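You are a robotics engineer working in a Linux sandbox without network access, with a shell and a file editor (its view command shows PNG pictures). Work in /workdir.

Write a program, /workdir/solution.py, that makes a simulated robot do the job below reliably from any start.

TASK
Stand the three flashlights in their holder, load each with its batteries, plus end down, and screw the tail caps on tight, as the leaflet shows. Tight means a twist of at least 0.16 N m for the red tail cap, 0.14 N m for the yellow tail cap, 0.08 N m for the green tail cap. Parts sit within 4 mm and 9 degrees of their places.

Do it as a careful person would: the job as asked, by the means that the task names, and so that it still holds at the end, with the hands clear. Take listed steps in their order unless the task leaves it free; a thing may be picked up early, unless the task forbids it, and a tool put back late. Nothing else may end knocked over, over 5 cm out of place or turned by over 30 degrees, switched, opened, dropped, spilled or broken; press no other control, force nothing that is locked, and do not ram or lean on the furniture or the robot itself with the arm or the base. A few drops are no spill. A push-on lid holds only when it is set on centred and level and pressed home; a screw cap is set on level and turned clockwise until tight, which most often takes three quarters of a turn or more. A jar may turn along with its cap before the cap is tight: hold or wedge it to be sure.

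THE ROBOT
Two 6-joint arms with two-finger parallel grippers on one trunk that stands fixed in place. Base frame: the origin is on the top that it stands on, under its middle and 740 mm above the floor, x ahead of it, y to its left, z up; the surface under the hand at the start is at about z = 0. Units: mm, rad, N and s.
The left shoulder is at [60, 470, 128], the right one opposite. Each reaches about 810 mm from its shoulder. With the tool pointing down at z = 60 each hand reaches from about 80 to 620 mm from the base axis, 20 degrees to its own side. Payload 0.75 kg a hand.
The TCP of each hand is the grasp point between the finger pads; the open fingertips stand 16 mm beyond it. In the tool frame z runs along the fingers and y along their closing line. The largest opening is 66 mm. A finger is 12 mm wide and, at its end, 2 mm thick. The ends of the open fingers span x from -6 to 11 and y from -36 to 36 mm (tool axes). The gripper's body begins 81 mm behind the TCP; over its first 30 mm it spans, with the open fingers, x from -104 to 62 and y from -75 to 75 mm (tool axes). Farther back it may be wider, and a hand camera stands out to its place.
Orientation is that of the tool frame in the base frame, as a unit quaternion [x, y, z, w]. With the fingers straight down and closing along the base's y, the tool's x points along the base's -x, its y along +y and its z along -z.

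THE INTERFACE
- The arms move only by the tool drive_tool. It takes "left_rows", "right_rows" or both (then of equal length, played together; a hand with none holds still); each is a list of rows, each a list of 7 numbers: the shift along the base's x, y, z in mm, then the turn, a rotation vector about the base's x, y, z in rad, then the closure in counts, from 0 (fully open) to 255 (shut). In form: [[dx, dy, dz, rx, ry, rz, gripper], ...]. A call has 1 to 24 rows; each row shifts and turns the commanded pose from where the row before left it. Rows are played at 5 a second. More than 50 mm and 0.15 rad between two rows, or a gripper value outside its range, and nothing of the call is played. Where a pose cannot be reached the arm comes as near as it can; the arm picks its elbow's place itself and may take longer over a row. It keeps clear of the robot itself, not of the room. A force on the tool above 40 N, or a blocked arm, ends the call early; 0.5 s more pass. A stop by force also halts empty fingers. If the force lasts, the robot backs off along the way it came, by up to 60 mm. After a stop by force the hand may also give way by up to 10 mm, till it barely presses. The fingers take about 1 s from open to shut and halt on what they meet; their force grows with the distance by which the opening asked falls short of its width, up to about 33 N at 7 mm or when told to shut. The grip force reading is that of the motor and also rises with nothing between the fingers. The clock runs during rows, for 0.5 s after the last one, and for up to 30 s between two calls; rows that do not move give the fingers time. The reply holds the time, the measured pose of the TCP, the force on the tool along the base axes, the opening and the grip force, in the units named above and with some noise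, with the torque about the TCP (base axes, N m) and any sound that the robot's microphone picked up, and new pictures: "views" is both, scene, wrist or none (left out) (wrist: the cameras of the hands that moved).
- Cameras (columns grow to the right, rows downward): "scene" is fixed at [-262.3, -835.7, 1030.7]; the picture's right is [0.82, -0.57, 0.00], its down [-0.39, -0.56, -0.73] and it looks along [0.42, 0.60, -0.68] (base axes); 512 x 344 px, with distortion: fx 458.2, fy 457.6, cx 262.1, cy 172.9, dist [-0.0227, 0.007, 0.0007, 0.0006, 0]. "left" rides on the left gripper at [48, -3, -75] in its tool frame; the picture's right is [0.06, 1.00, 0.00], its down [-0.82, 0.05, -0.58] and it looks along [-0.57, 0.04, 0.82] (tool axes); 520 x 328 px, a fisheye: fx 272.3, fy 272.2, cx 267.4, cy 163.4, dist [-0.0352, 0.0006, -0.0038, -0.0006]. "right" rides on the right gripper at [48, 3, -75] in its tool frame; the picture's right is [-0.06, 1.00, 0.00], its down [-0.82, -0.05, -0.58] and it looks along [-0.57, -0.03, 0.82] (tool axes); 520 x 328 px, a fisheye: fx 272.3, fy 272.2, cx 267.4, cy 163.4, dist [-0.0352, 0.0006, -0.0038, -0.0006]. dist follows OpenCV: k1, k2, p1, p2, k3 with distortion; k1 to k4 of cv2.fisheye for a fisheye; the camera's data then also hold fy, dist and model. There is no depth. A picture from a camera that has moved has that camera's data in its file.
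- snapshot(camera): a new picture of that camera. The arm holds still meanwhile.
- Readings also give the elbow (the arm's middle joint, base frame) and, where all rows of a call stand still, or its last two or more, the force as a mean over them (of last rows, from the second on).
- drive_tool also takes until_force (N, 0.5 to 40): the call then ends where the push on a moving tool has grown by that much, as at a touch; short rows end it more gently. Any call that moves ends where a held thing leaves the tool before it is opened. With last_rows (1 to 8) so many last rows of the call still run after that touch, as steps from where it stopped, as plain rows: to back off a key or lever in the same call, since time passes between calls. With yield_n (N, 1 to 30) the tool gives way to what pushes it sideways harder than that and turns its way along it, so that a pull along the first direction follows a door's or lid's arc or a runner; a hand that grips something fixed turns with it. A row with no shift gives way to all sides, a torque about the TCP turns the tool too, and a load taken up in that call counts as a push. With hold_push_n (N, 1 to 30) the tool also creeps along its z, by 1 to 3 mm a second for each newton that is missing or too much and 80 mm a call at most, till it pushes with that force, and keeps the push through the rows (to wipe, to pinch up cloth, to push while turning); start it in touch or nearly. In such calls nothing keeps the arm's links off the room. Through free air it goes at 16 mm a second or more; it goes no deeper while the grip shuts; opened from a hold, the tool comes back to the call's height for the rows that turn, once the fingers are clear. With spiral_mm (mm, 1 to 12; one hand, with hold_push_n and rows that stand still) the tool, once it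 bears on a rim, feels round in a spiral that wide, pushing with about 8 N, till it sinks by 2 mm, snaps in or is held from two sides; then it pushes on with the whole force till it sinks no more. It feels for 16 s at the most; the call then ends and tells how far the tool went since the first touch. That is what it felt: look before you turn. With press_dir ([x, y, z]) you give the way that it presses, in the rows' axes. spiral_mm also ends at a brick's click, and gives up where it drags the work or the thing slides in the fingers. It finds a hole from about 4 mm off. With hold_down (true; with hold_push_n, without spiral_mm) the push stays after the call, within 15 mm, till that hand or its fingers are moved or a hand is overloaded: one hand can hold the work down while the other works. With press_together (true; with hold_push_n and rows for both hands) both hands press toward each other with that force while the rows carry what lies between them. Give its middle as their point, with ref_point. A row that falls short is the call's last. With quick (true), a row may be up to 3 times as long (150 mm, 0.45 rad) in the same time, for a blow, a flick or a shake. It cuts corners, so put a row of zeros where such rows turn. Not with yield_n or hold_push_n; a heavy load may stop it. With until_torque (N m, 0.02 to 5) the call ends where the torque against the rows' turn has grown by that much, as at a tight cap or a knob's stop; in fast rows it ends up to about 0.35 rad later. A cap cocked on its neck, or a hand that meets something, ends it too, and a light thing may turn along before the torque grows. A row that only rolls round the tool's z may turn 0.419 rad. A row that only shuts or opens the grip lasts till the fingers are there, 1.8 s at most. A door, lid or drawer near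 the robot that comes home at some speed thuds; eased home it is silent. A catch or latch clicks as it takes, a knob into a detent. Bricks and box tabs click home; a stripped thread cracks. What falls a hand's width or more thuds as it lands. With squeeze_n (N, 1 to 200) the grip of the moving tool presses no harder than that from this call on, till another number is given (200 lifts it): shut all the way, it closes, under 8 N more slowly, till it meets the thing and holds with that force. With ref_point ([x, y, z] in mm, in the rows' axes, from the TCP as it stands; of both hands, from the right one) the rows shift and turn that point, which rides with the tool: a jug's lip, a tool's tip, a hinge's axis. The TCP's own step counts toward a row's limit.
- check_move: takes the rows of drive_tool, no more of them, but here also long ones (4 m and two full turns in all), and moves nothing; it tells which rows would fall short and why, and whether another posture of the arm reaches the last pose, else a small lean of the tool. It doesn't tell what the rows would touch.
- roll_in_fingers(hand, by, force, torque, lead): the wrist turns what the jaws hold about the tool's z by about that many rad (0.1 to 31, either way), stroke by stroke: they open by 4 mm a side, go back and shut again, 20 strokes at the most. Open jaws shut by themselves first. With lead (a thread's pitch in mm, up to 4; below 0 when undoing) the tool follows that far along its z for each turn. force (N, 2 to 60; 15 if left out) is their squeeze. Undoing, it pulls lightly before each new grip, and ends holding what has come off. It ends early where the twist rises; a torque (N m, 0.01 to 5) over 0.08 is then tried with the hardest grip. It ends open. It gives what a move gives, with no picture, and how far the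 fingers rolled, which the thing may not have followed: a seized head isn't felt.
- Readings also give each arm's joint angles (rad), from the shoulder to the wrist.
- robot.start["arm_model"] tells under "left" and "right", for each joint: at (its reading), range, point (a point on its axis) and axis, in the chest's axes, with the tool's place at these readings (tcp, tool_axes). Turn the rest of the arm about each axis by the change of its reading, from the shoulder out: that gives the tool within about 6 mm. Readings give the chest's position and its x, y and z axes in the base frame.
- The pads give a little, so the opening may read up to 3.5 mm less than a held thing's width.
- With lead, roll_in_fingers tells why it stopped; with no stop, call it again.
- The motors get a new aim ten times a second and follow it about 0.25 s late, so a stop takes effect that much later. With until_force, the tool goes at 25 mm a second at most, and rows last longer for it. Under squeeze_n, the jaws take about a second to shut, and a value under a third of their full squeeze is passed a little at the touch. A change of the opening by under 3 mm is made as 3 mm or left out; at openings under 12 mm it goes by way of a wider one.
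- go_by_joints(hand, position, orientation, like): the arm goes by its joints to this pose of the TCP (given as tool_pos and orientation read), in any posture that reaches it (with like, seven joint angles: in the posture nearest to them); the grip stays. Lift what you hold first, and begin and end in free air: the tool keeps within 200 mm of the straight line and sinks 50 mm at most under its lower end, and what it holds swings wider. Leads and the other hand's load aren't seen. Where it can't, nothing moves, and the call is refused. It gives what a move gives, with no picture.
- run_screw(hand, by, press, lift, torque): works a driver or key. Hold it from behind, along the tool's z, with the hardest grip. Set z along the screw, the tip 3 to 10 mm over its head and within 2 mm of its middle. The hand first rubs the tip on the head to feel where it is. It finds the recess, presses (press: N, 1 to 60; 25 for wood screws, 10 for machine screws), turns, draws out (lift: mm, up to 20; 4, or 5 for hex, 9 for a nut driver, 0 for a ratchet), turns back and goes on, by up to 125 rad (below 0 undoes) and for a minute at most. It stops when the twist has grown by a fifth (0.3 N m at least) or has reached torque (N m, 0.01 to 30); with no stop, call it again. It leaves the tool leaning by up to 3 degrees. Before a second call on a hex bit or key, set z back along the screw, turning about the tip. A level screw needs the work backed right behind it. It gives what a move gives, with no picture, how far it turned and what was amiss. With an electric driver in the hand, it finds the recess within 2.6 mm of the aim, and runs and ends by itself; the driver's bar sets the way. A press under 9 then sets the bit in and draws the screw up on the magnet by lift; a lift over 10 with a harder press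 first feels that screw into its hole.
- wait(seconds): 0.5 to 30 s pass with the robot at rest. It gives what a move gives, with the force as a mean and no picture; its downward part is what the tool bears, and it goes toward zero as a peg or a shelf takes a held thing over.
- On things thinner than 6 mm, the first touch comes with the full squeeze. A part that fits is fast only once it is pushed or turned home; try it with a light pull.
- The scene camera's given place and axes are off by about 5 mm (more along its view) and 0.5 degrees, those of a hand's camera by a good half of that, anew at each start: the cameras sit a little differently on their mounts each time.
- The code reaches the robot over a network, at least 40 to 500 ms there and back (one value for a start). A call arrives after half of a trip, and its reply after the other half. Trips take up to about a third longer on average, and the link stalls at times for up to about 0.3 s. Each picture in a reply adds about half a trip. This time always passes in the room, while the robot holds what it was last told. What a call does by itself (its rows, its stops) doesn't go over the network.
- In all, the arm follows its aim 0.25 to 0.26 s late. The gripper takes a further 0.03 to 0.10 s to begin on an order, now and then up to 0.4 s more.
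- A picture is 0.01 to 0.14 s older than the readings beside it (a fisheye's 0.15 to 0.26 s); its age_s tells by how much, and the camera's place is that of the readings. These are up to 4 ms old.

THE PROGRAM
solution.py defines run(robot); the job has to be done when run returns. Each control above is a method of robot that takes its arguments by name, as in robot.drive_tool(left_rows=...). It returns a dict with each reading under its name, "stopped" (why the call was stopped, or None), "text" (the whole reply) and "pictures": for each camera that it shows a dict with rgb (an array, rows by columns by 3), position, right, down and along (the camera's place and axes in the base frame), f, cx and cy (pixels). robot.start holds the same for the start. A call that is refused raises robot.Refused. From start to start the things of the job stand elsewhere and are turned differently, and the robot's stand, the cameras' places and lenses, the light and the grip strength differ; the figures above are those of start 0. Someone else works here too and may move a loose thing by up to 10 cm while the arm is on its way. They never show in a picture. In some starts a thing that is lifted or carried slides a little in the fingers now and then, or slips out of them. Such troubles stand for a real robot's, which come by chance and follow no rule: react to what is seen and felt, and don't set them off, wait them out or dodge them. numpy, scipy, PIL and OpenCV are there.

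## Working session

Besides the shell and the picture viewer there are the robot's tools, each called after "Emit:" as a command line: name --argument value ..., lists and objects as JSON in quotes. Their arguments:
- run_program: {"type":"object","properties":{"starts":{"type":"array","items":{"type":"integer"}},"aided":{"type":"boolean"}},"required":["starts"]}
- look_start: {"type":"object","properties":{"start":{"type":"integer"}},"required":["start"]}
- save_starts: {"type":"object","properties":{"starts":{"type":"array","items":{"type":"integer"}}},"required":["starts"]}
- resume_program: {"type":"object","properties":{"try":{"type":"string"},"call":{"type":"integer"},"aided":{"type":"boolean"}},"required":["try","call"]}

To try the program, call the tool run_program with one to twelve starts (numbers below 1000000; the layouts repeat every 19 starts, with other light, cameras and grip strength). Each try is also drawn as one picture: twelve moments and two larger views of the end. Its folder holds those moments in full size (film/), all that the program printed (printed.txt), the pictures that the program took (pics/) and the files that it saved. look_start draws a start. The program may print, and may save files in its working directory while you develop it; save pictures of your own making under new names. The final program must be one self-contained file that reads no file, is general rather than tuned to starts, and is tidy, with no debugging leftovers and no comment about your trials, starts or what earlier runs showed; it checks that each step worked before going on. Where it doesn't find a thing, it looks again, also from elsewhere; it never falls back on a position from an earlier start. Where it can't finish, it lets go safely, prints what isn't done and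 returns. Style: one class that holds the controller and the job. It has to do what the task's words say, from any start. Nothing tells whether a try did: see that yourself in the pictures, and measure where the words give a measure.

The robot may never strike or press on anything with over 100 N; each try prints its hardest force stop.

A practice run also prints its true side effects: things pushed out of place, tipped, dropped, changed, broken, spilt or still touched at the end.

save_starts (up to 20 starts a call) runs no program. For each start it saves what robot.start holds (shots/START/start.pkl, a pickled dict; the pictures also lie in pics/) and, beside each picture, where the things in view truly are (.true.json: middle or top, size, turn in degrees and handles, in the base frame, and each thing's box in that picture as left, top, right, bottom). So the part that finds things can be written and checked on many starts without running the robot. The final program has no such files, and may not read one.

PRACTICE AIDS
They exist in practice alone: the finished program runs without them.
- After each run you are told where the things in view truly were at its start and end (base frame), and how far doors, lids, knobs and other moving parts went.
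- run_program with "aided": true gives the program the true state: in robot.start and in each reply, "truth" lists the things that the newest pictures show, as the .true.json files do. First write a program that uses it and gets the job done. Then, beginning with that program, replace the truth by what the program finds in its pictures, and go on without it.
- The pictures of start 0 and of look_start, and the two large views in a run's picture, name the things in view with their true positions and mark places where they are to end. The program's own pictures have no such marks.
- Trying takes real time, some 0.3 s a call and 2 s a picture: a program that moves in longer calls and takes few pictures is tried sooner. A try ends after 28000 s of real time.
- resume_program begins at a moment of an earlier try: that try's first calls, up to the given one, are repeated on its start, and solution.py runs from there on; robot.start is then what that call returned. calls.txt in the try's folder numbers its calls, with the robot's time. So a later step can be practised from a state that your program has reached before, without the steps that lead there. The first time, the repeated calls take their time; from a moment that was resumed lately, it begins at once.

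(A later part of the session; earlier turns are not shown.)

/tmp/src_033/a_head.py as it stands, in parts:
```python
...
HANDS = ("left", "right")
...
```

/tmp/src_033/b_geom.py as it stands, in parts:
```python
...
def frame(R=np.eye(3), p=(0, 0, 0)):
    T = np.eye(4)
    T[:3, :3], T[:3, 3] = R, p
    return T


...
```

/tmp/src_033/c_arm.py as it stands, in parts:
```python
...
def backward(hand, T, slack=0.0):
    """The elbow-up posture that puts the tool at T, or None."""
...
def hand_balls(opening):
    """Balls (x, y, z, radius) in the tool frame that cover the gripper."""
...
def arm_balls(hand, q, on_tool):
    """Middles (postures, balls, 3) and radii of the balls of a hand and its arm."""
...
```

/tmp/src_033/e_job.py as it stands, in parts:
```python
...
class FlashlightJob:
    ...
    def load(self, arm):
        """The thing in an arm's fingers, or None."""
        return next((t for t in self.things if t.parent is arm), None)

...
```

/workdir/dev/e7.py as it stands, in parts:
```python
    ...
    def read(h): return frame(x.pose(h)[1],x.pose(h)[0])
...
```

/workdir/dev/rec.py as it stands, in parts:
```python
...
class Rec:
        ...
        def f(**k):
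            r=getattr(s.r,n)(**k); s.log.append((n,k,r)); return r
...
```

Emit:
run_program --starts '[212,213,214,215,216,217,218,219,220,221,222,223]'

```text
start 212: the program ran to its end; ended at 1366 s after 715 calls; force stops 0; side effects: none; picture: runs/033_start212/film.png
truly, at the start (base frame, mm): flashlight holder middle [302.0, -64.0, 14.0], turned 173.0 degrees; red flashlight middle [397.0, -209.0, 84.0], turned -126.0 degrees; d cell middle [145.0, 210.0, 22.0], turned -78.0 degrees; d cell middle [157.0, 152.0, 22.0], turned -78.0 degrees; yellow flashlight middle [433.0, 347.0, 98.0], turned -22.0 degrees; c cell middle [269.0, -185.0, 18.0], turned -102.0 degrees; c cell middle [258.0, -236.0, 18.0], turned -102.0 degrees; c cell middle [247.0, -286.0, 18.0], turned -102.0 degrees; green flashlight middle [343.0, 184.0, 73.0], turned -171.0 degrees; penlight cell middle [126.0, 297.0, 12.0], turned -78.0 degrees; penlight cell middle [135.0, 258.0, 12.0], turned -78.0 degrees; red tail cap middle [324.0, 77.0, 12.0], turned 161.0 degrees; yellow tail cap middle [247.0, -420.0, 12.0], turned 34.0 degrees; green tail cap middle [456.0, 143.0, 12.0], turned -58.0 degrees; battery rest middle [258.0, -235.0, 4.0], turned -102.0 degrees; battery rest middle [143.0, 219.0, 4.0], turned -78.0 degrees
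truly, at the end (base frame, mm): flashlight holder middle [302.0, -64.0, 14.0], turned 173.0 degrees; red flashlight middle [386.0, -78.0, 94.0], turned -129.0 degrees; yellow flashlight middle [297.0, -67.0, 108.0], turned -129.0 degrees; green flashlight middle [214.0, -57.0, 83.0], turned -71.0 degrees; red tail cap middle [386.0, -78.0, 181.0], turned 151.0 degrees; yellow tail cap middle [297.0, -67.0, 209.0], turned 179.0 degrees; green tail cap middle [214.0, -57.0, 160.0], turned -65.0 degrees; side plate middle [315.0, 535.0, 50.0], turned 0.0 degrees; door plate middle [315.0, 585.0, 50.0], turned 0.0 degrees; short pot bar middle [315.0, 635.0, 25.0], turned 0.0 degrees; plate rest middle [315.0, 585.0, 11.0], turned -90.0 degrees; steel cup middle [460.0, 662.0, 35.0], turned -70.0 degrees; battery rest middle [258.0, -236.0, 4.0], turned -102.0 degrees
All three flashlights are loaded and their caps are tight.

start 213: the program ran to its end; ended at 1389 s after 743 calls; force stops 0; side effects: none; picture: runs/033_start213/film.png
truly, at the start (base frame, mm): flashlight holder middle [297.0, 37.0, 14.0], turned -76.0 degrees; red flashlight middle [448.0, -35.0, 84.0], turned 139.0 degrees; d cell middle [233.0, 318.0, 22.0], turned -75.0 degrees; d cell middle [249.0, 261.0, 22.0], turned -75.0 degrees; yellow flashlight middle [409.0, 249.0, 98.0], turned -32.0 degrees; c cell middle [245.0, -150.0, 18.0], turned -91.0 degrees; c cell middle [244.0, -202.0, 18.0], turned -91.0 degrees; c cell middle [244.0, -254.0, 18.0], turned -91.0 degrees; green flashlight middle [353.0, 338.0, 73.0], turned 74.0 degrees; penlight cell middle [209.0, 404.0, 12.0], turned -75.0 degrees; penlight cell middle [220.0, 366.0, 12.0], turned -75.0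 degrees; red tail cap middle [343.0, 405.0, 12.0], turned -89.0 degrees; yellow tail cap middle [398.0, -319.0, 12.0], turned 8.0 degrees; green tail cap middle [171.0, -1.0, 12.0], turned 155.0 degrees; battery rest middle [244.0, -201.0, 4.0], turned -91.0 degrees; battery rest middle [230.0, 327.0, 4.0], turned -75.0 degrees
truly, at the end (base frame, mm): flashlight holder middle [297.0, 37.0, 14.0], turned -76.0 degrees; red flashlight middle [279.0, 120.0, 94.0], turned -138.0 degrees; yellow flashlight middle [302.0, 33.0, 108.0], turned -17.0 degrees; green flashlight middle [322.0, -48.0, 83.0], turned -19.0 degrees; red tail cap middle [279.0, 120.0, 181.0], turned -134.0 degrees; yellow tail cap middle [302.0, 33.0, 209.0], turned 6.0 degrees; green tail cap middle [322.0, -48.0, 160.0], turned -177.0 degrees; side plate middle [315.0, 585.0, 50.0], turned 0.0 degrees; door plate middle [315.0, 635.0, 50.0], turned 0.0 degrees; plate rest middle [315.0, 635.0, 11.0], turned -90.0 degrees; short pot bar middle [315.0, 685.0, 25.0], turned 0.0 degrees; battery rest middle [230.0, 327.0, 4.0], turned -75.0 degrees; steel cup middle [460.0, 712.0, 35.0], turned -70.0 degrees
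All three flashlights are loaded and their caps are tight.

start 214: the program ran to its end; ended at 1594 s after 760 calls; force stops 0; side effects: none; picture: runs/033_start214/film.png
truly, at the start (base frame, mm): flashlight holder middle [300.0, -25.0, 14.0], turned -90.0 degrees; red flashlight middle [440.0, -157.0, 84.0], turned 61.0 degrees; d cell middle [305.0, 241.0, 22.0], turned -103.0 degrees; d cell middle [292.0, 184.0, 22.0], turned -103.0 degrees; yellow flashlight middle [204.0, 29.0, 98.0], turned 180.0 degrees; c cell middle [256.0, -239.0, 18.0], turned -100.0 degrees; c cell middle [247.0, -290.0, 18.0], turned -100.0 degrees; c cell middle [239.0, -341.0, 18.0], turned -100.0 degrees; green flashlight middle [407.0, 97.0, 73.0], turned -103.0 degrees; penlight cell middle [326.0, 328.0, 12.0], turned -103.0 degrees; penlight cell middle [317.0, 289.0, 12.0], turned -103.0 degrees; red tail cap middle [443.0, -13.0, 12.0], turned 12.0 degrees; yellow tail cap middle [190.0, -73.0, 12.0], turned 57.0 degrees; green tail cap middle [402.0, -264.0, 12.0], turned 36.0 degrees; battery rest middle [307.0, 250.0, 4.0], turned -103.0 degrees; battery rest middle [247.0, -290.0, 4.0], turned -100.0 degrees
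truly, at the end (base frame, mm): flashlight holder middle [300.0, -25.0, 14.0], turned -90.0 degrees; red flashlight middle [304.0, 60.0, 94.0], turned 148.0 degrees; yellow flashlight middle [304.0, -30.0, 108.0], turned -92.0 degrees; green flashlight middle [304.0, -113.0, 83.0], turned 146.0 degrees; red tail cap middle [304.0, 60.0, 181.0], turned -13.0 degrees; yellow tail cap middle [304.0, -30.0, 209.0], turned 54.0 degrees; green tail cap middle [304.0, -113.0, 160.0], turned 82.0 degrees; side plate middle [315.0, 535.0, 50.0], turned 0.0 degrees; door plate middle [315.0, 585.0, 50.0], turned 0.0 degrees; short pot bar middle [315.0, 635.0, 25.0], turned 0.0 degrees; plate rest middle [315.0, 585.0, 11.0], turned -90.0 degrees; battery rest middle [247.0, -290.0, 4.0], turned -100.0 degrees; steel cup middle [460.0, 662.0, 35.0], turned -70.0 degrees; battery rest middle [307.0, 251.0, 4.0], turned -103.0 degrees
All three flashlights are loaded and their caps are tight.

start 215: the program ran to its end; ended at 1683 s after 758 calls; force stops 0; side effects: none; picture: runs/033_start215/film.png
truly, at the start (base frame, mm): flashlight holder middle [248.0, -113.0, 14.0], turned -93.0 degrees; red flashlight middle [358.0, -367.0, 84.0], turned -144.0 degrees; d cell middle [195.0, 154.0, 22.0], turned -93.0 degrees; d cell middle [192.0, 95.0, 22.0], turned -93.0 degrees; yellow flashlight middle [365.0, -112.0, 98.0], turned 47.0 degrees; c cell middle [223.0, -295.0, 18.0], turned -85.0 degrees; c cell middle [227.0, -347.0, 18.0], turned -85.0 degrees; c cell middle [232.0, -398.0, 18.0], turned -85.0 degrees; green flashlight middle [537.0, 71.0, 73.0], turned 8.0 degrees; penlight cell middle [200.0, 243.0, 12.0], turned -93.0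 degrees; penlight cell middle [198.0, 203.0, 12.0], turned -93.0 degrees; red tail cap middle [470.0, 115.0, 12.0], turned -28.0 degrees; yellow tail cap middle [114.0, -220.0, 12.0], turned -58.0 degrees; green tail cap middle [399.0, -33.0, 12.0], turned 37.0 degrees; battery rest middle [195.0, 163.0, 4.0], turned -93.0 degrees; flashlight leaflet middle [554.0, -190.0, 133.0], turned -91.0 degrees
truly, at the end (base frame, mm): flashlight holder middle [248.0, -113.0, 14.0], turned -93.0 degrees; red flashlight middle [256.0, -28.0, 94.0], turned -95.0 degrees; yellow flashlight middle [252.0, -118.0, 108.0], turned 84.0 degrees; green flashlight middle [247.0, -201.0, 83.0], turned -37.0 degrees; red tail cap middle [256.0, -28.0, 181.0], turned -75.0 degrees; yellow tail cap middle [252.0, -118.0, 209.0], turned -60.0 degrees; green tail cap middle [247.0, -201.0, 160.0], turned 74.0 degrees; door plate middle [265.0, 485.0, 50.0], turned 0.0 degrees; side plate middle [265.0, 435.0, 50.0], turned 0.0 degrees; short pot bar middle [265.0, 535.0, 25.0], turned 0.0 degrees; plate rest middle [265.0, 485.0, 11.0], turned -90.0 degrees; steel cup middle [410.0, 562.0, 35.0], turned -70.0 degrees; battery rest middle [227.0, -346.0, 4.0], turned -85.0 degrees; stove pan middle [265.0, 695.0, 11.0], turned -90.0 degrees; flame ring middle [400.0, 695.0, 8.0], turned 90.0 degrees
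337 the red flashlight does not go in
883 the C cell 2 does not go in
All three flashlights are loaded and their caps are tight.

start 216: the program ran to its end; ended at 1583 s after 729 calls; force stops 0; side effects: none; picture: runs/033_start216/film.png
truly, at the start (base frame, mm): flashlight holder middle [233.0, -14.0, 14.0], turned 99.0 degrees; red flashlight middle [364.0, -57.0, 84.0], turned -178.0 degrees; d cell middle [258.0, 239.0, 22.0], turned -88.0 degrees; d cell middle [260.0, 179.0, 22.0], turned -88.0 degrees; yellow flashlight middle [339.0, 393.0, 98.0], turned -106.0 degrees; c cell middle [400.0, -266.0, 18.0], turned -120.0 degrees; c cell middle [375.0, -310.0, 18.0], turned -120.0 degrees; c cell middle [349.0, -355.0, 18.0], turned -120.0 degrees; green flashlight middle [154.0, 273.0, 73.0], turned -50.0 degrees; penlight cell middle [256.0, 328.0, 12.0], turned -88.0 degrees; penlight cell middle [257.0, 288.0, 12.0], turned -88.0 degrees; red tail cap middle [387.0, 33.0, 12.0], turned -163.0 degrees; yellow tail cap middle [79.0, -134.0, 12.0], turned -28.0 degrees; green tail cap middle [375.0, -126.0, 12.0], turned -12.0 degrees; battery rest middle [258.0, 248.0, 4.0], turned -88.0 degrees; battery rest middle [375.0, -310.0, 4.0], turned -120.0 degrees
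truly, at the end (base frame, mm): flashlight holder middle [233.0, -14.0, 14.0], turned 99.0 degrees; red flashlight middle [243.0, -99.0, 94.0], turned -143.0 degrees; yellow flashlight middle [229.0, -10.0, 108.0], turned 96.0 degrees; green flashlight middle [216.0, 72.0, 83.0], turned -85.0 degrees; red tail cap middle [243.0, -99.0, 181.0], turned -160.0 degrees; yellow tail cap middle [229.0, -10.0, 209.0], turned -92.0 degrees; green tail cap middle [216.0, 72.0, 160.0], turned 14.0 degrees; battery rest middle [375.0, -310.0, 4.0], turned -120.0 degrees; battery rest middle [258.0, 249.0, 4.0], turned -88.0 degrees
352 the left arm was stopped in row 7 (left hand): the held thing left the tool; the commanded pose is now the measured one
1304 the yellow tail cap is not seen where it was expected
All three flashlights are loaded and their caps are tight.

start 217: the program ran to its end; ended at 1463 s after 729 calls; force stops 0; side effects: none; picture: runs/033_start217/film.png
truly, at the start (base frame, mm): flashlight holder middle [280.0, -137.0, 14.0], turned -153.0 degrees; red flashlight middle [335.0, -561.0, 84.0], turned 136.0 degrees; d cell middle [130.0, 78.0, 22.0], turned -95.0 degrees; d cell middle [125.0, 19.0, 22.0], turned -95.0 degrees; yellow flashlight middle [278.0, 156.0, 98.0], turned -32.0 degrees; c cell middle [309.0, -298.0, 18.0], turned -107.0 degrees; c cell middle [295.0, -347.0, 18.0], turned -107.0 degrees; c cell middle [280.0, -396.0, 18.0], turned -107.0 degrees; green flashlight middle [486.0, 112.0, 73.0], turned 105.0 degrees; penlight cell middle [138.0, 167.0, 12.0], turned -95.0 degrees; penlight cell middle [135.0, 127.0, 12.0], turned -95.0 degrees; red tail cap middle [403.0, 152.0, 12.0], turned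 80.0 degrees; yellow tail cap middle [505.0, -292.0, 12.0], turned 96.0 degrees; green tail cap middle [439.0, -319.0, 12.0], turned -50.0 degrees; battery rest middle [131.0, 87.0, 4.0], turned -95.0 degrees; battery rest middle [295.0, -346.0, 4.0], turned -107.0 degrees
truly, at the end (base frame, mm): flashlight holder middle [280.0, -137.0, 14.0], turned -153.0 degrees; red flashlight middle [358.0, -102.0, 94.0], turned -155.0 degrees; yellow flashlight middle [277.0, -142.0, 108.0], turned -96.0 degrees; green flashlight middle [203.0, -180.0, 83.0], turned 23.0 degrees; red tail cap middle [358.0, -102.0, 181.0], turned 39.0 degrees; yellow tail cap middle [277.0, -142.0, 209.0], turned 159.0 degrees; green tail cap middle [203.0, -180.0, 160.0], turned -38.0 degrees; door plate middle [315.0, 485.0, 50.0], turned 0.0 degrees; side plate middle [315.0, 435.0, 50.0], turned 0.0 degrees; plate rest middle [315.0, 485.0, 11.0], turned -90.0 degrees; steel cup middle [460.0, 562.0, 35.0], turned -70.0 degrees; battery rest middle [295.0, -346.0, 4.0], turned -106.0 degrees; stove pan middle [315.0, 695.0, 11.0], turned -90.0 degrees; flame ring middle [450.0, 695.0, 8.0], turned 90.0 degrees
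All three flashlights are loaded and their caps are tight.

start 218: the program ran to its end; ended at 1512 s after 727 calls; force stops 0; side effects: none; picture: runs/033_start218/film.png
truly, at the start (base frame, mm): flashlight holder middle [202.0, -11.0, 14.0], turned 164.0 degrees; red flashlight middle [406.0, 17.0, 84.0], turned -146.0 degrees; d cell middle [247.0, 217.0, 22.0], turned -82.0 degrees; d cell middle [255.0, 158.0, 22.0], turned -82.0 degrees; yellow flashlight middle [450.0, 301.0, 98.0], turned 56.0 degrees; c cell middle [242.0, -192.0, 18.0], turned -106.0 degrees; c cell middle [227.0, -242.0, 18.0], turned -106.0 degrees; c cell middle [213.0, -292.0, 18.0], turned -106.0 degrees; green flashlight middle [337.0, 270.0, 73.0], turned 157.0 degrees; penlight cell middle [235.0, 305.0, 12.0], turned -82.0 degrees; penlight cell middle [241.0, 265.0, 12.0], turned -82.0 degrees; red tail cap middle [372.0, 176.0, 12.0], turned -89.0 degrees; yellow tail cap middle [431.0, -239.0, 12.0], turned -141.0 degrees; green tail cap middle [328.0, -154.0, 12.0], turned -94.0 degrees; battery rest middle [246.0, 226.0, 4.0], turned -82.0 degrees; flashlight leaflet middle [578.0, 9.0, 133.0], turned -90.0 degrees
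truly, at the end (base frame, mm): flashlight holder middle [202.0, -11.0, 14.0], turned 164.0 degrees; red flashlight middle [282.0, -38.0, 94.0], turned 102.0 degrees; yellow flashlight middle [196.0, -13.0, 108.0], turned -138.0 degrees; green flashlight middle [116.0, 9.0, 83.0], turned 100.0 degrees; red tail cap middle [282.0, -38.0, 181.0], turned -105.0 degrees; yellow tail cap middle [196.0, -13.0, 209.0], turned -69.0 degrees; green tail cap middle [116.0, 9.0, 160.0], turned -147.0 degrees; side plate middle [315.0, 535.0, 50.0], turned 0.0 degrees; door plate middle [315.0, 585.0, 50.0], turned 0.0 degrees; plate rest middle [315.0, 585.0, 11.0], turned -90.0 degrees; steel cup middle [460.0, 662.0, 35.0], turned -70.0 degrees; battery rest middle [227.0, -243.0, 4.0], turned -106.0 degrees; battery rest middle [246.0, 227.0, 4.0], turned -82.0 degrees
All three flashlights are loaded and their caps are tight.

start 219: the program ran to its end; ended at 1419 s after 749 calls; force stops 0; side effects: none; picture: runs/033_start219/film.png
truly, at the start (base frame, mm): flashlight holder middle [222.0, -60.0, 14.0], turned -2.0 degrees; red flashlight middle [459.0, -444.0, 84.0], turned 122.0 degrees; d cell middle [266.0, 142.0, 22.0], turned -78.0 degrees; d cell middle [278.0, 84.0, 22.0], turned -78.0 degrees; yellow flashlight middle [151.0, 97.0, 98.0], turned -178.0 degrees; c cell middle [245.0, -266.0, 18.0], turned -110.0 degrees; c cell middle [227.0, -315.0, 18.0], turned -110.0 degrees; c cell middle [210.0, -363.0, 18.0], turned -110.0 degrees; green flashlight middle [448.0, 213.0, 73.0], turned -22.0 degrees; penlight cell middle [248.0, 229.0, 12.0], turned -78.0 degrees; penlight cell middle [256.0, 190.0, 12.0], turned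 -78.0 degrees; red tail cap middle [380.0, 218.0, 12.0], turned -11.0 degrees; yellow tail cap middle [259.0, -160.0, 12.0], turned 83.0 degrees; green tail cap middle [329.0, -276.0, 12.0], turned 26.0 degrees; battery rest middle [264.0, 151.0, 4.0], turned -78.0 degrees; flashlight leaflet middle [543.0, -91.0, 133.0], turned -86.0 degrees
truly, at the end (base frame, mm): flashlight holder middle [222.0, -60.0, 14.0], turned -2.0 degrees; red flashlight middle [137.0, -54.0, 94.0], turned 177.0 degrees; yellow flashlight middle [227.0, -56.0, 108.0], turned 176.0 degrees; green flashlight middle [310.0, -58.0, 83.0], turned -125.0 degrees; red tail cap middle [137.0, -54.0, 181.0], turned -53.0 degrees; yellow tail cap middle [227.0, -56.0, 209.0], turned -56.0 degrees; green tail cap middle [310.0, -58.0, 160.0], turned -16.0 degrees; battery rest middle [227.0, -314.0, 4.0], turned -110.0 degrees
All three flashlights are loaded and their caps are tight.

start 220: the program ran to its end; ended at 1423 s after 776 calls; force stops 0; side effects: none; picture: runs/033_start220/film.png
truly, at the start (base frame, mm): flashlight holder middle [308.0, 22.0, 14.0], turned -101.0 degrees; red flashlight middle [457.0, -120.0, 84.0], turned -1.0 degrees; d cell middle [258.0, 319.0, 22.0], turned -88.0 degrees; d cell middle [260.0, 260.0, 22.0], turned -88.0 degrees; yellow flashlight middle [425.0, 250.0, 98.0], turned 87.0 degrees; c cell middle [301.0, -178.0, 18.0], turned -97.0 degrees; c cell middle [295.0, -229.0, 18.0], turned -97.0 degrees; c cell middle [288.0, -280.0, 18.0], turned -97.0 degrees; green flashlight middle [149.0, 146.0, 73.0], turned -103.0 degrees; penlight cell middle [256.0, 408.0, 12.0], turned -88.0 degrees; penlight cell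 middle [257.0, 368.0, 12.0], turned -88.0 degrees; red tail cap middle [425.0, 177.0, 12.0], turned -90.0 degrees; yellow tail cap middle [167.0, -100.0, 12.0], turned 49.0 degrees; green tail cap middle [197.0, -376.0, 12.0], turned -135.0 degrees; battery rest middle [295.0, -228.0, 4.0], turned -97.0 degrees; battery rest middle [258.0, 329.0, 4.0], turned -88.0 degrees
truly, at the end (base frame, mm): flashlight holder middle [308.0, 22.0, 14.0], turned -101.0 degrees; red flashlight middle [328.0, 105.0, 94.0], turned 77.0 degrees; yellow flashlight middle [311.0, 17.0, 108.0], turned -164.0 degrees; green flashlight middle [295.0, -65.0, 83.0], turned -105.0 degrees; red tail cap middle [328.0, 105.0, 181.0], turned -68.0 degrees; yellow tail cap middle [311.0, 17.0, 209.0], turned 99.0 degrees; green tail cap middle [295.0, -65.0, 160.0], turned -87.0 degrees; side plate middle [315.0, 585.0, 50.0], turned 0.0 degrees; door plate middle [315.0, 635.0, 50.0], turned 0.0 degrees; plate rest middle [315.0, 635.0, 11.0], turned -90.0 degrees; battery rest middle [258.0, 329.0, 4.0], turned -88.0 degrees; battery rest middle [294.0, -228.0, 4.0], turned -97.0 degrees; steel cup middle [460.0, 712.0, 35.0], turned -70.0 degrees
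1149 the yellow tail cap is not seen where it was expected
All three flashlights are loaded and their caps are tight.

start 221: the program ran to its end; ended at 1871 s after 876 calls; force stops 2, the hardest at 42 N; side effects: none; picture: runs/033_start221/film.png
truly, at the start (base frame, mm): flashlight holder middle [302.0, -15.0, 14.0], turned -87.0 degrees; red flashlight middle [191.0, -68.0, 84.0], turned 61.0 degrees; d cell middle [275.0, 276.0, 22.0], turned -87.0 degrees; d cell middle [279.0, 217.0, 22.0], turned -87.0 degrees; yellow flashlight middle [413.0, 29.0, 98.0], turned -86.0 degrees; c cell middle [172.0, -208.0, 18.0], turned -126.0 degrees; c cell middle [142.0, -249.0, 18.0], turned -126.0 degrees; c cell middle [111.0, -291.0, 18.0], turned -126.0 degrees; green flashlight middle [442.0, 297.0, 73.0], turned 41.0 degrees; penlight cell middle [270.0, 365.0, 12.0], turned -87.0 degrees; penlight cell middle [272.0, 325.0, 12.0], turned -87.0 degrees; red tail cap middle [415.0, 228.0, 12.0], turned -168.0 degrees; yellow tail cap middle [427.0, -341.0, 12.0], turned 27.0 degrees; green tail cap middle [468.0, -95.0, 12.0], turned 154.0 degrees; battery rest middle [275.0, 285.0, 4.0], turned -87.0 degrees; battery rest middle [142.0, -249.0, 4.0], turned -126.0 degrees
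truly, at the end (base frame, mm): flashlight holder middle [302.0, -15.0, 14.0], turned -87.0 degrees; red flashlight middle [302.0, 70.0, 94.0], turned -149.0 degrees; yellow flashlight middle [306.0, -20.0, 108.0], turned -89.0 degrees; green flashlight middle [310.0, -103.0, 83.0], turned -90.0 degrees; red tail cap middle [302.0, 70.0, 181.0], turned 166.0 degrees; yellow tail cap middle [306.0, -20.0, 209.0], turned 78.0 degrees; green tail cap middle [310.0, -103.0, 160.0], turned -175.0 degrees; side plate middle [315.0, 535.0, 50.0], turned 0.0 degrees; door plate middle [315.0, 585.0, 50.0], turned 0.0 degrees; plate rest middle [315.0, 585.0, 11.0], turned -90.0 degrees; battery rest middle [275.0, 286.0, 4.0], turned -87.0 degrees; steel cup middle [460.0, 662.0, 35.0], turned -70.0 degrees; battery rest middle [141.0, -250.0, 4.0], turned -126.0 degrees
258 the right arm was stopped in row 3 (right hand): the force on the tool passed its limit at 40 N (the readings are from after the stop) (hand on the other arm); the commanded pose is now the measured one
968 the C cell 2 does not go in
1533 the left arm was stopped in row 4 (left hand): the force on the tool passed its limit at 42 N (the readings are from after the stop); the commanded pose is now the measured one
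All three flashlights are loaded and their caps are tight.

start 222: the program ran to its end; ended at 1498 s after 807 calls; force stops 0; side effects: none; picture: runs/033_start222/film.png
truly, at the start (base frame, mm): flashlight holder middle [130.0, -137.0, 14.0], turned -166.0 degrees; red flashlight middle [384.0, -273.0, 84.0], turned 174.0 degrees; d cell middle [121.0, 151.0, 22.0], turned -104.0 degrees; d cell middle [106.0, 94.0, 22.0], turned -104.0 degrees; yellow flashlight middle [129.0, 3.0, 98.0], turned 20.0 degrees; c cell middle [250.0, -314.0, 18.0], turned -68.0 degrees; c cell middle [270.0, -362.0, 18.0], turned -68.0 degrees; c cell middle [289.0, -410.0, 18.0], turned -68.0 degrees; green flashlight middle [360.0, 293.0, 73.0], turned 58.0 degrees; penlight cell middle [143.0, 238.0, 12.0], turned -104.0 degrees; penlight cell middle [133.0, 199.0, 12.0], turned -104.0 degrees; red tail cap middle [301.0, 73.0, 12.0], turned 152.0 degrees; yellow tail cap middle [76.0, -318.0, 12.0], turned 18.0 degrees; green tail cap middle [308.0, -71.0, 12.0], turned -99.0 degrees; side plate middle [265.0, 485.0, 50.0], turned 0.0 degrees; door plate middle [265.0, 535.0, 50.0], turned 0.0 degrees
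truly, at the end (base frame, mm): flashlight holder middle [130.0, -137.0, 14.0], turned -166.0 degrees; red flashlight middle [214.0, -121.0, 94.0], turned -168.0 degrees; yellow flashlight middle [126.0, -142.0, 108.0], turned 11.0 degrees; green flashlight middle [45.0, -162.0, 83.0], turned 70.0 degrees; red tail cap middle [214.0, -121.0, 181.0], turned 118.0 degrees; yellow tail cap middle [126.0, -142.0, 209.0], turned -159.0 degrees; green tail cap middle [45.0, -162.0, 160.0], turned -50.0 degrees; door plate middle [265.0, 535.0, 50.0], turned 0.0 degrees; side plate middle [265.0, 485.0, 50.0], turned 0.0 degrees; short pot bar middle [265.0, 585.0, 25.0], turned 0.0 degrees; plate rest middle [265.0, 535.0, 11.0], turned -90.0 degrees; steel cup middle [410.0, 612.0, 35.0], turned -70.0 degrees; battery rest middle [270.0, -362.0, 4.0], turned -68.0 degrees; stove pan middle [265.0, 745.0, 11.0], turned -90.0 degrees; flame ring middle [400.0, 745.0, 8.0], turned 90.0 degrees
219 the right arm was stopped in row 10 (right hand): the held thing left the tool; the commanded pose is now the measured one
698 the right arm was stopped in row 7 (right hand): the held thing left the tool; the commanded pose is now the measured one
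All three flashlights are loaded and their caps are tight.

start 223: the program ran to its end; ended at 1735 s after 809 calls; force stops 0; side effects: none; picture: runs/033_start223/film.png
truly, at the start (base frame, mm): flashlight holder middle [335.0, -31.0, 14.0], turned -94.0 degrees; red flashlight middle [463.0, -207.0, 84.0], turned 173.0 degrees; d cell middle [308.0, 245.0, 22.0], turned -94.0 degrees; d cell middle [303.0, 186.0, 22.0], turned -94.0 degrees; yellow flashlight middle [144.0, -68.0, 98.0], turned 118.0 degrees; c cell middle [161.0, -193.0, 18.0], turned -113.0 degrees; c cell middle [141.0, -241.0, 18.0], turned -113.0 degrees; c cell middle [121.0, -288.0, 18.0], turned -113.0 degrees; green flashlight middle [218.0, 74.0, 73.0], turned -81.0 degrees; penlight cell middle [314.0, 334.0, 12.0], turned -94.0 degrees; penlight cell middle [311.0, 294.0, 12.0], turned -94.0 degrees; red tail cap middle [448.0, -95.0, 12.0], turned -85.0 degrees; yellow tail cap middle [343.0, -257.0, 12.0], turned 40.0 degrees; green tail cap middle [453.0, -370.0, 12.0], turned -171.0 degrees; battery rest middle [308.0, 254.0, 4.0], turned -94.0 degrees; battery rest middle [141.0, -240.0, 4.0], turned -113.0 degrees
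truly, at the end (base frame, mm): flashlight holder middle [335.0, -31.0, 14.0], turned -94.0 degrees; red flashlight middle [346.0, 54.0, 94.0], turned -96.0 degrees; yellow flashlight middle [339.0, -36.0, 108.0], turned -35.0 degrees; green flashlight middle [333.0, -119.0, 83.0], turned -38.0 degrees; red tail cap middle [346.0, 54.0, 181.0], turned 69.0 degrees; yellow tail cap middle [339.0, -36.0, 209.0], turned 21.0 degrees; green tail cap middle [333.0, -119.0, 160.0], turned -74.0 degrees; side plate middle [315.0, 535.0, 50.0], turned 0.0 degrees; door plate middle [315.0, 585.0, 50.0], turned 0.0 degrees; plate rest middle [315.0, 585.0, 11.0], turned -90.0 degrees; steel cup middle [460.0, 662.0, 35.0], turned -70.0 degrees; battery rest middle [308.0, 256.0, 4.0], turned -94.0 degrees
1202 the red tail cap is not seen where it was expected
All three flashlights are loaded and their caps are tight.
```

```bash
cd /workdir; grep -n -B14 -A8 "MISHAP" runs/033_start221/notes.txt | cut -d'#' -f1 | cut -c1-230; cat dev/calls.py; cat dev/ov.py
```

```text
19- 13 c81 l tip [ 1.7 1.9 65.4] sd [0.5 0.4 0.5] lean [-0.8 -0.6] hh0.89/1 gl0.94/3 <  
20- 14 c83 r tip [-0.7 -0.5 35.9] sd [0.4 0.4 0.6] lean [-0.2 -0.5] hh0.88/1 gl0.58/2 gl+0.55/1 < g1.4,1.3  
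21- 15 c84 l tip [-1.1 -0.7 35.4] sd [0.4 0.4 0.4] lean [-0.1 -0.4] hh0.84/0 gl0.86/4 <  
22- 16 c86 r tip [ 0.6 -0.1 24.1] sd [0.4 0.4 0.5] lean [-0.2 -0.4] hh0.85/1 gl0.57/2 gl+0.54/1 < g0.2,-0.6  
23- 17 c87 l tip [ 0.4 -0.1 23.8] sd [0.4 0.3 0.4] lean [-0.1 -0.4] hh0.84/1 gl0.79/1 <  
24- 18 c90 r tip [0.5 0.7 1. ] sd [0.4 0.4 0.5] lean [-0.2 -0.6] hh0.88/1 gl0.58/1 gl+0.59/0 < g0.7,0.7 g1.0,2.0  
25- 19 c91 l tip [0.4 0.6 1.1] sd [0.3 0.3 0.4] lean [-0.2 -0.5] hh0.78/0 gl0.85/0 <  
26- 20 c95 r in tool [ 4.6 -0.1 181. ] op 48.8 gl0.69/1 < rlx g0.9,-0.4  
27- 21 c96 l in tool [-44.2 -0.7 215.9] op 48.8 gl0.77/5 <  
28-CHECK s_gll 96
29-PICK red flashlight right 230 tilt 0.00  [191.9 -74.6  84.2]
30- 22 c99 r in tool [ 2.1 -0.5 270.9] op 65.8 rl0.83/0 <  
31- 23 c102 r in tool [ 5.7 -2. 204. ] op 65.8 rl0.74/1 < g3.9,4.4 g1.7,2.5  
32-  STOP 106 drive_tool stopped in row 3 (right hand): the force on the tool passed its limit at 40 N (the readings are from after the stop) (hand on the other arm); the commanded pose is now the measured one | []
33:MISHAP the right arm was stopped in row 3 (right hand): the force on the tool passed its limit at 40 N (the readings are from after the stop) (hand on the other arm); the commanded pose is now the measured one
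34-PICK red flashlight right 263 tilt 0.00  [191.9 -74.7  84.2]
35-  STOP 111 go_by_joints None | []
36- 24 c113 r in tool [ 2.4 6.6 258.3] op 65.8 rl0.83/0 < g7.0,19.4 g2.1,15.2 g0.8,12.5 rlx rlx g4.1,-15.4  
37- 25 c115 r in tool [ 3.3 1.6 200.6] op 65.8 rl0.79/0 < g1.6,-1.2  
38- 26 c117 r in tool [ 4. 1.7 154.2] op 65.8 rl0.74/0 < g0.3,-0.4  
39- 27 c121 r in tool [ 4. 0.3 144.5] op 43.3 rl0.72/3 < g0.6,0.5 g0.9,-4.3  
40-LINE red flashlight
41- 28 c124 r in tool [ 4.3 0.4 144.5] op 43.3 rl0.75/3 <  
--
170- 128 c424 r in tool [ -3.8 -6.9 130.1] op 42.4 C20.91/1 <  
171- 129 c426 r in tool [19.2 0.9 53.6] op 42.4 C20.87/1 < g0.1,-2.8  
172- 130 c428 r in tool [28. 1.5 25.5] op 42.4 C20.84/2 < g1.2,-0.4  
173- 131 c432 r in tool [31.5 0. 17.8] op 24.4 C20.89/1 < g0.8,-0.0 g1.0,2.0  
174-LINE C cell 2
175- 132 c436 r tip [ 0.8 0.7 26.9] sd [1.1 1.3 1.7] lean [1.6 2. ] C20.76/0 < w1,244,0.04  
176- 133 c437 l tip [ 1.7 0.2 26.4] sd [0.5 1.3 0.4] lean [1.5 2.2] yl0.83/0 C20.72/1 <  
177- 134 c439 r tip [-0.1 -1.2 16.1] sd [0.5 0.3 0.3] lean [0.3 0.4] yl0.86/1 C20.78/0 < g0.1,0.4  
178- 135 c440 l tip [-0.2 -1.2 15.9] sd [0.4 0.3 0.2] lean [0.2 0.5] yl0.83/0 C20.86/1 <  
179- 136 c445 r tip [ 0.2 -1.1 5.9] sd [0.4 0.2 0.2] lean [0.2 0.4] yl0.78/1 C20.77/0 < g1.3,1.0 t1.6,-0.1 t1.2,-2.4 t0.9,-0.5  
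180- 137 c446 l tip [ 0.4 -1.2 5.9] sd [0.3 0.2 0.2] lean [0.1 0.5] yl0.85/0 C20.89/1 <  
181- 138 c449 r tip [ 0.4 -0.1 5.4] sd [0.3 0.2 0.2] lean [ 0.2 -0.1] yl0.73/1 C20.77/0 < t1.0,-0.1 t0.3,-0.5  
182- 139 c450 l tip [ 0.4 -0.1 5.4] sd [0.3 0.2 0.2] lean [0.1 0. ] yl0.86/0 C20.80/0 <  
183- 140 c453 r in tool [26.3 -0.6 23.9] op 24.4 C20.58/15 C2+0.87/12 < g1.8,1.8 g0.4,-3.4  
184:MISHAP the C cell 2 does not go in
185-LINE C cell 2
186- 141 c461 r tip [ 5.6 -4.7 38.1] sd [1.2 1.5 1.8] lean [-1.6 1.3] C20.79/20 < rlx rlx g0.4,1.0 w1,240,0.54  
187- 142 c462 l tip [ 5.3 -5. 39.2] sd [0.8 1.1 0.6] lean [-1.6 1.3] yl0.85/0 C20.83/1 <  
188- 143 c465 r tip [ 1.1 0.9 15.7] sd [0.6 0.3 0.3] lean [0.4 0.2] yl0.93/2 C20.78/2 < g2.7,0.4 t0.3,-0.9  
189- 144 c466 l tip [ 1.2 0.7 15.7] sd [0.4 0.3 0.2] lean [0.2 0.5] yl0.86/1 C20.89/2 <  
190- 145 c468 r tip [-0.8 0.5 7.2] sd [0.4 0.2 0.2] lean [0.5 0.3] yl0.92/0 C20.78/5 < g0.9,1.1  
191- 146 c469 l tip [-0.7 0.3 7.2] sd [0.3 0.2 0.2] lean [0.4 0.4] yl0.84/0 C20.71/1 <  
192- 147 c472 r in tool [30.9 0.1 19. ] op 24.4 C20.69/0 < g1.9,-1.7 g0.4,1.8  
--
275- 205 c678 l in tool [-0.3 -0.4 24.6] op 65.3 rc0.99/0 < g1.1,-3.6 g2.4,-1.5 t0.3,1.8  
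276-   TRUE regrip 8.17 None None None F [-3.1, 8.7, 5.0] op 47.3 TW 
277-   TRUE stroke 13.74 None None None F [1.5, -0.8, 8.0] op 47.8 TW  2.772/0.019/0.06
278- 206 c687 l in tool [-1.6 -4.8 20.6] op 64.7 rc0.97/1 < g0.4,4.6 rlx  
279- 207 c690 l in tool [ 0.9 0.1 25.2] op 64.7 rc0.95/2 < g4.0,-3.5 g1.0,1.1  
280- 208 c693 l in tool [-1.9 -1.3 28.9] op 64.7 rc0.97/1 <  
281- 209 c697 l in tool [-0.4 0.2 23.2] op 64.7 rc0.97/0 < g1.4,2.4 g2.0,0.8 t0.2,-0.2  
282-   TRUE regrip 13.74 None None None F [-4.1, 5.0, 4.1] op 47.1 TW 
283-  STOP 702 drive_tool stopped in row 12 (left hand): the torque grew by the amount asked; the commanded pose is now the measured one | []
284-   TRUE bound 18.55 None None None F [-1.6, 0.9, 1.5] op 47.5 TW 
285-   TRUE stroke 18.55 None None None F [-1.6, 0.9, 1.5] op 47.5 TW 
286- 210 c705 l in tool [-13.7 -6.9 63.3] op 65.3 rc0.23/10 rc+0.24/2 < g0.9,4.6 rlx  
287-REFIT red tail cap True
288-  STOP 708 drive_tool stopped in row 4 (left hand): the force on the tool passed its limit at 42 N (the readings are from after the stop); the commanded pose is now the measured one | []
289:MISHAP the left arm was stopped in row 4 (left hand): the force on the tool passed its limit at 42 N (the readings are from after the stop); the commanded pose is now the measured one
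290-  STOP 715 go_by_joints None | []
291- 211 c717 l in tool [ 29.7 3.6 119.7] op 65.3 rc1.00/138 rc+1.00/4 < g3.2,21.9 rlx g5.4,-30.3 rlx  
292- 212 c719 l in tool [ 9.1 1.7 57.5] op 65.3 rc0.82/4 < g0.7,-1.3  
293- 213 c721 l in tool [ 1.7 -0.2 31.7] op 65.3 rc0.77/1 < g0.9,0.2  
294-  STOP 726 drive_tool stopped in row 3 (left hand): the torque grew by the amount asked; the commanded pose is now the measured one | []
295-   TRUE bound 18.64 None None None F [-1.6, 3.3, -4.8] op 47.6 TW 
296-   TRUE tight True 18.69 None None None F [-1.8, 1.4, -1.3] op 47.6 TW  -0.254/0.016/-0.01 -0.238/0.012/0.02 -0.227/0.015/0.08 -0.219/0.019/0.11 -0.209/0.023/0.09 -0.196/0.023/0.17 -0.194/0.034/0.31 -0.194/0.034/0.30 -0.192/0.
297- 214 c746 l in tool [ 3.3 0.5 25.1] op 65.7 rc0.92/1 < g0.7,0.9 g0.4,2.9 rlx  
import sys,pickle,os,numpy as np
src=''.join(open('/workdir/src/'+f).read() for f in sorted(os.listdir('/workdir/src')) if f.endswith('.py')); exec(src)
np.set_printoptions(suppress=True,linewidth=220,precision=1)
run,hand,a,b=sys.argv[1],sys.argv[2],int(sys.argv[3]),int(sys.argv[4])
L=pickle.load(open(f'/workdir/runs/{run}/log.pkl','rb'))
rd=lambda r:frame(Rotation.from_quat(r[hand+'_orientation']).as_matrix(),r[hand+'_tool_pos'])
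cmd=forward(hand,backward(hand,rd(L[0][2]),1)+SAG)
I=lambda v:' '.join('%d'%round(x) for x in v)
for i,(n,k,r) in enumerate(L[:b+1]):
    for row in k.get(hand+'_rows',[]): cmd=frame(Rotation.from_rotvec(row[3:6]).as_matrix()@cmd[:3,:3],cmd[:3,3]+row[:3])
    if n=='go_by_joints' and k['hand']==hand: cmd=frame(Rotation.from_quat(k['orientation']).as_matrix(),k['position'])
    if i>=a and hand+'_rows' in k:
        T=rd(r); q=backward(hand,T,1); qc=backward(hand,cmd,1)
        print(i,len(k[hand+'_rows']),T[:3,3],'q',I(1000*q),'| lag',None if qc is None else I(1000*(qc-q)),'|',I(cmd[:3,3]-T[:3,3]),'| F',I(r[hand+'_contact_force']),'M',I(100*np.array(r[hand+'_moment'])),'op',r[hand+'_opening'],(r['stopped'] or '')[:60],[x[:150] for x in r['text'].split('\n') if 'reach' in x or 'heard' in x or 'leant' in x] or '')
    if n!='snapshot' and n!='start' and hand+'_rows' in k:
        if r['stopped']: cmd=rd(r)
        elif hand+' hand out of reach' in r['text']: cmd=forward(hand,backward(hand,rd(r),1)+SAG)
import sys,cv2,numpy as np
run=sys.argv[1]; ims=[cv2.imread(f'/workdir/runs/{run}/o{int(n):03d}.jpg') for n in sys.argv[2:]]
cols=1 if len(ims)==1 else 2 if len(ims)<=6 else 3; f=1 if len(ims)<=2 else 0.8 if len(ims)<=4 else 0.62
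ims=[cv2.resize(i,None,fx=f,fy=f,interpolation=cv2.INTER_AREA) for i in ims]
while len(ims)%cols: ims.append(ims[0]*0)
cv2.imwrite('/workdir/v/a.png',np.vstack([np.hstack(ims[i:i+cols]) for i in range(0,len(ims),cols)]))
```

View /workdir/runs/033_start221/film.png

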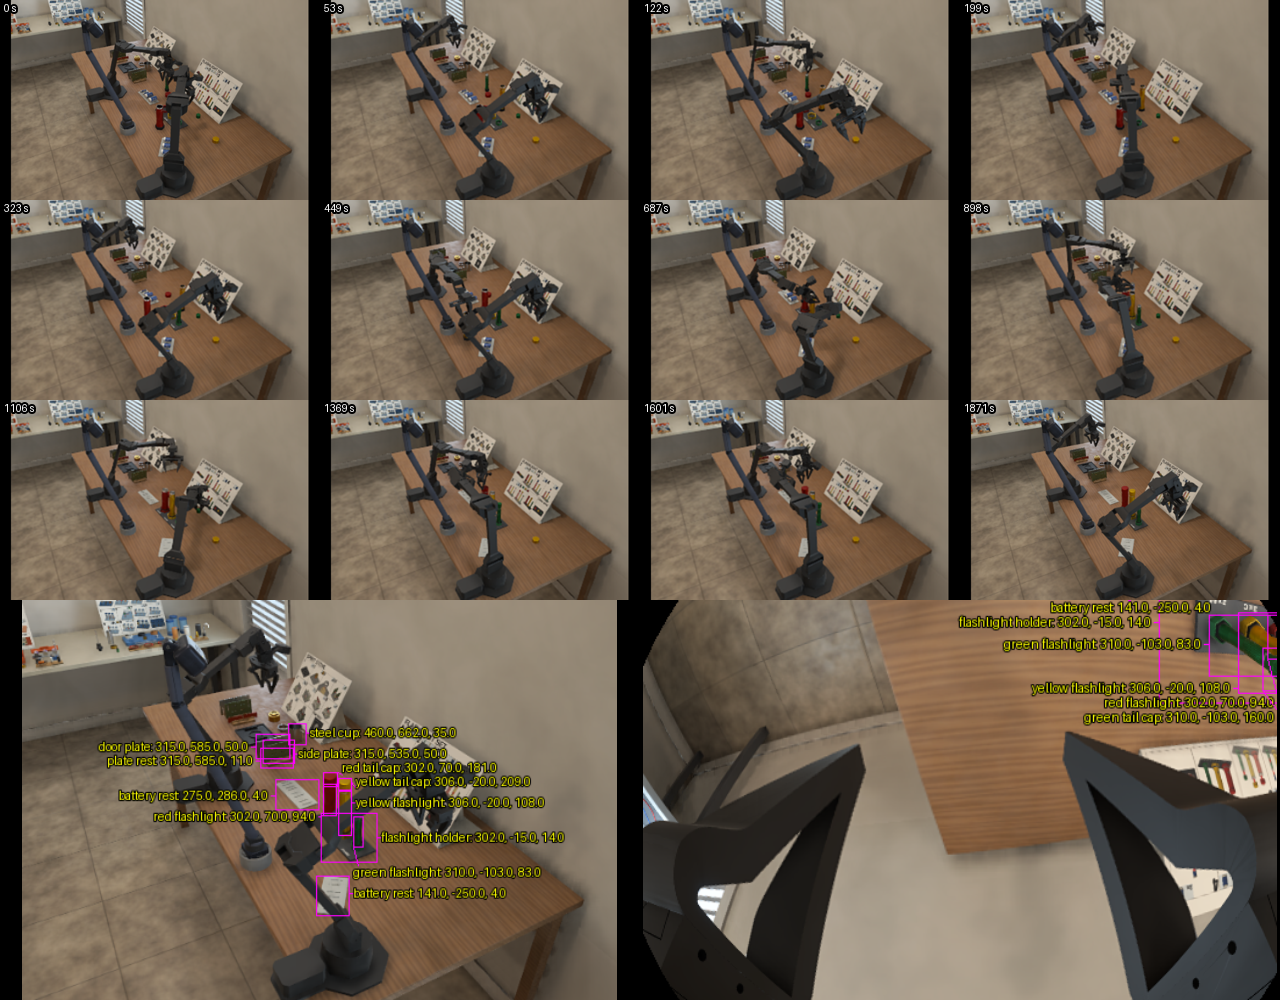

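```bash
cd /workdir; python dev/calls.py 033_start221 right 97 112; python dev/calls.py 033_start221 left 78 96 | tail -3; python dev/calls.py 033_start221 left 697 716; python dev/ov.py 033_start221 209 210 211 213; python - <<'E'
import pickle,numpy as np,os
src=''.join(open('/workdir/src/'+f).read() for f in sorted(os.listdir('/workdir/src')) if f.endswith('.py')); exec(src)
np.set_printoptions(suppress=True,linewidth=220,precision=1)
L=pickle.load(open('/workdir/runs/033_start221/log.pkl','rb'))
for i in (96,98,99,102,103,104,105,106):
    r=L[i][2]; B={}
    for h in HANDS:
        T=frame(Rotation.from_quat(r[h+'_orientation']).as_matrix(),r[h+'_tool_pos']); q=backward(h,T,1); B[h]=arm_balls(h,q,hand_balls(r[h+'_opening']))
    d=np.linalg.norm(B['left'][0][0][:,None]-B['right'][0][0],axis=2)-B['left'][1][:,None]-B['right'][1]
    k=np.unravel_index(d.argmin(),d.shape); print(i,L[i][0],d.min().round(1),k,r['left_tool_pos'],r['right_tool_pos'],B['left'][0][0][k[0]],B['right'][0][0][k[1]])
E
```

```text
97 2 [ 309.3 -105.7  200.2] q 916 276 1302 120 1555 359 | lag 1 -38 -8 0 1 -2 | -1 -1 19 | F 2 2 -3 M 14 -5 0 op 65.8  
98 15 [186.8 -73.7 278.7] q 1207 222 1114 116 1806 -108 | lag 4 -35 -14 2 5 -1 | -4 -4 19 | F 2 6 1 M -9 0 -3 op 65.8  
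100 11 [186.2 -68.  214.2] q 1213 200 1363 114 1565 -107 | lag 0 -12 10 4 0 -3 | -2 -3 2 | F 3 5 9 M 50 -9 -12 op 65.8  
101 5 [184.7 -71.4 212.4] q 1210 186 1388 120 1552 -116 | lag -3 -29 10 -3 2 4 | 0 -5 9 | F 2 12 8 M 10 -13 7 op 65.8  
103 13 [190.1 -65.9 182.6] q 1206 176 1504 116 1390 -112 | lag 1 40 28 -3 14 3 | -3 -7 -25 | F 2 5 28 M 221 -77 -4 op 65.8  
104 8 [186.9 -69.4 178.3] q 1209 176 1517 117 1396 -103 | lag 4 71 35 -5 24 -4 | -5 -10 -40 | F 0 2 33 M 279 -105 -23 op 65.8  
105 7 [186.7 -70.7 175.5] q 1211 180 1521 112 1399 -101 | lag 4 99 38 -2 27 -14 | -6 -12 -51 | F -1 -5 38 M 351 -106 -34 op 65.8  
106 7 [187.1 -71.6 175.1] q 1210 179 1522 111 1400 -101 | lag 4 127 40 4 28 -22 | -7 -12 -63 | F 0 -4 1 M 32 -6 -3 op 65.8 stopped in row 3 (right hand): the force on the tool passed  
108 2 [184.3 -78.  147.9] q 1211 228 1546 110 1414 -112 | lag 2 32 9 0 11 -2 | -2 -4 -15 | F -1 0 11 M 105 -42 -18 op 65.8  
109 10 [181.4 -81.9 177.5] q 1213 235 1440 111 1568 -115 | lag 0 2 -4 -1 4 0 | 0 0 0 | F -1 -6 -3 M 16 -3 -3 op 65.8  
110 16 [190.3 -70.4 267.4] q 1210 257 1102 98 1818 668 | lag -8 -1 11 13 -9 1 | 1 0 -3 | F -3 -9 -6 M 20 0 4 op 65.8  
112 1 [190.5 -69.7 265.6] q 1210 261 1103 99 1816 668 | lag -1 1 -13 -2 4 1 | 1 1 4 | F -2 -6 -4 M -3 7 3 op 65.8  
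79 20 [219.7  40.5 149.7] q -1293 -10 2040 454 418 -534 | lag 0 0 -2 1 -5 0 | 0 -1 1 | F 0 -2 4 M 19 4 11 op 48.8  
698 2 [306.1  68.5 194.9] q -1051 390 1143 72 1599 -2821 | lag -15 139 -394 45 304 -2 | 6 -10 50 | F 4 -7 0 M -6 1 -4 op 47.1  
699 6 [306.2  67.4 195.1] q -1051 390 1143 70 1595 -2817 | lag -18 171 -382 47 296 -8 | 7 -13 32 | F -4 5 4 M -17 -6 1 op 47.1  
700 19 [305.1  65.2 192.5] q -1041 529 932 37 1821 -942 | lag -28 31 -168 80 68 -10 | 8 -11 34 | F -5 8 0 M -75 -8 6 op 47.5  
701 19 [306.7  65.  192. ] q -1103 521 957 194 1797 893 | lag 34 38 -191 -77 90 28 | 6 -11 34 | F 2 -9 14 M 19 5 10 op 47.1  
702 19 [306.6  64.4 190.5] q -1104 435 1097 189 1644 1988 | lag 34 123 -328 -73 240 806 | 7 -10 35 | F -2 1 2 M -5 -2 -8 op 47.5 stopped in row 12 (left hand): the torque grew by the amount 
703 2 [311.4  51.7 232.9] q -1117 597 688 231 1948 1981 | lag -2 -9 9 2 0 5 | -2 1 2 | F -6 14 -12 M -25 -5 -6 op 47.3  
704 2 [312.1  51.8 235.6] q -1117 599 677 237 1953 1982 | lag -2 -11 20 -4 -5 4 | -2 1 0 | F -4 10 -7 M -15 -1 -6 op 65.3  
706 21 [294.7  75.9 216.1] q -1111 300 1220 179 1560 1946 | lag 3 -10 24 -12 -13 6 | -2 2 -3 | F 5 -9 11 M 40 7 -1 op 64.9  
707 21 [282.6  96.6 217.4] q -1094 76 1542 139 1261 1960 | lag -1 31 28 -23 8 3 | -6 2 -24 | F 7 -9 23 M 47 -11 -9 op 63.2  
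708 10 [282.8  97.2 217.2] q -1093 75 1544 139 1259 1961 | lag 0 98 44 -40 6 0 | -9 1 -58 | F 0 0 3 M 26 10 2 op 64.6 stopped in row 4 (left hand): the force on the tool passed i 
709 2 [282.6  97.5 217.3] q -1092 74 1545 136 1260 1967 | lag -3 48 20 -19 9 -2 | -5 0 -28 | F 3 -1 26 M 59 -12 1 op 64.1  
710 10 [278.3  95.4 231.7] q -1093 128 1413 110 1420 1975 | lag -1 12 -10 3 4 0 | 1 -2 -2 | F -3 6 -6 M -11 -16 1 op 65.3  
712 2 [278.3  95.  232.1] q -1094 127 1413 111 1419 1974 | lag 0 12 -10 1 5 1 | 1 -2 -2 | F -2 6 -4 M -14 -9 2 op 65.3  
713 13 [282.3  89.9 261. ] q -1102 185 1236 134 1572 612 | lag 9 -2 6 -17 -15 1 | 1 -1 -1 | F -5 8 -4 M -11 -13 -2 op 65.3  
714 12 [283.   90.2 292.4] q -1101 218 1082 137 1701 -362 | lag 9 -25 45 -17 -48 -1 | 1 1 -2 | F -4 8 -6 M -15 -14 -1 op 65.3  
716 1 [283.4  90.5 294.1] q -1100 217 1077 137 1703 -362 | lag 0 -29 -10 2 0 0 | -1 4 16 | F -1 3 -4 M -8 1 0 op 65.3  Traceback (most recent call last):
  File "<stdin>", line 8, in <module>
KeyError: 'left_orientation'
```

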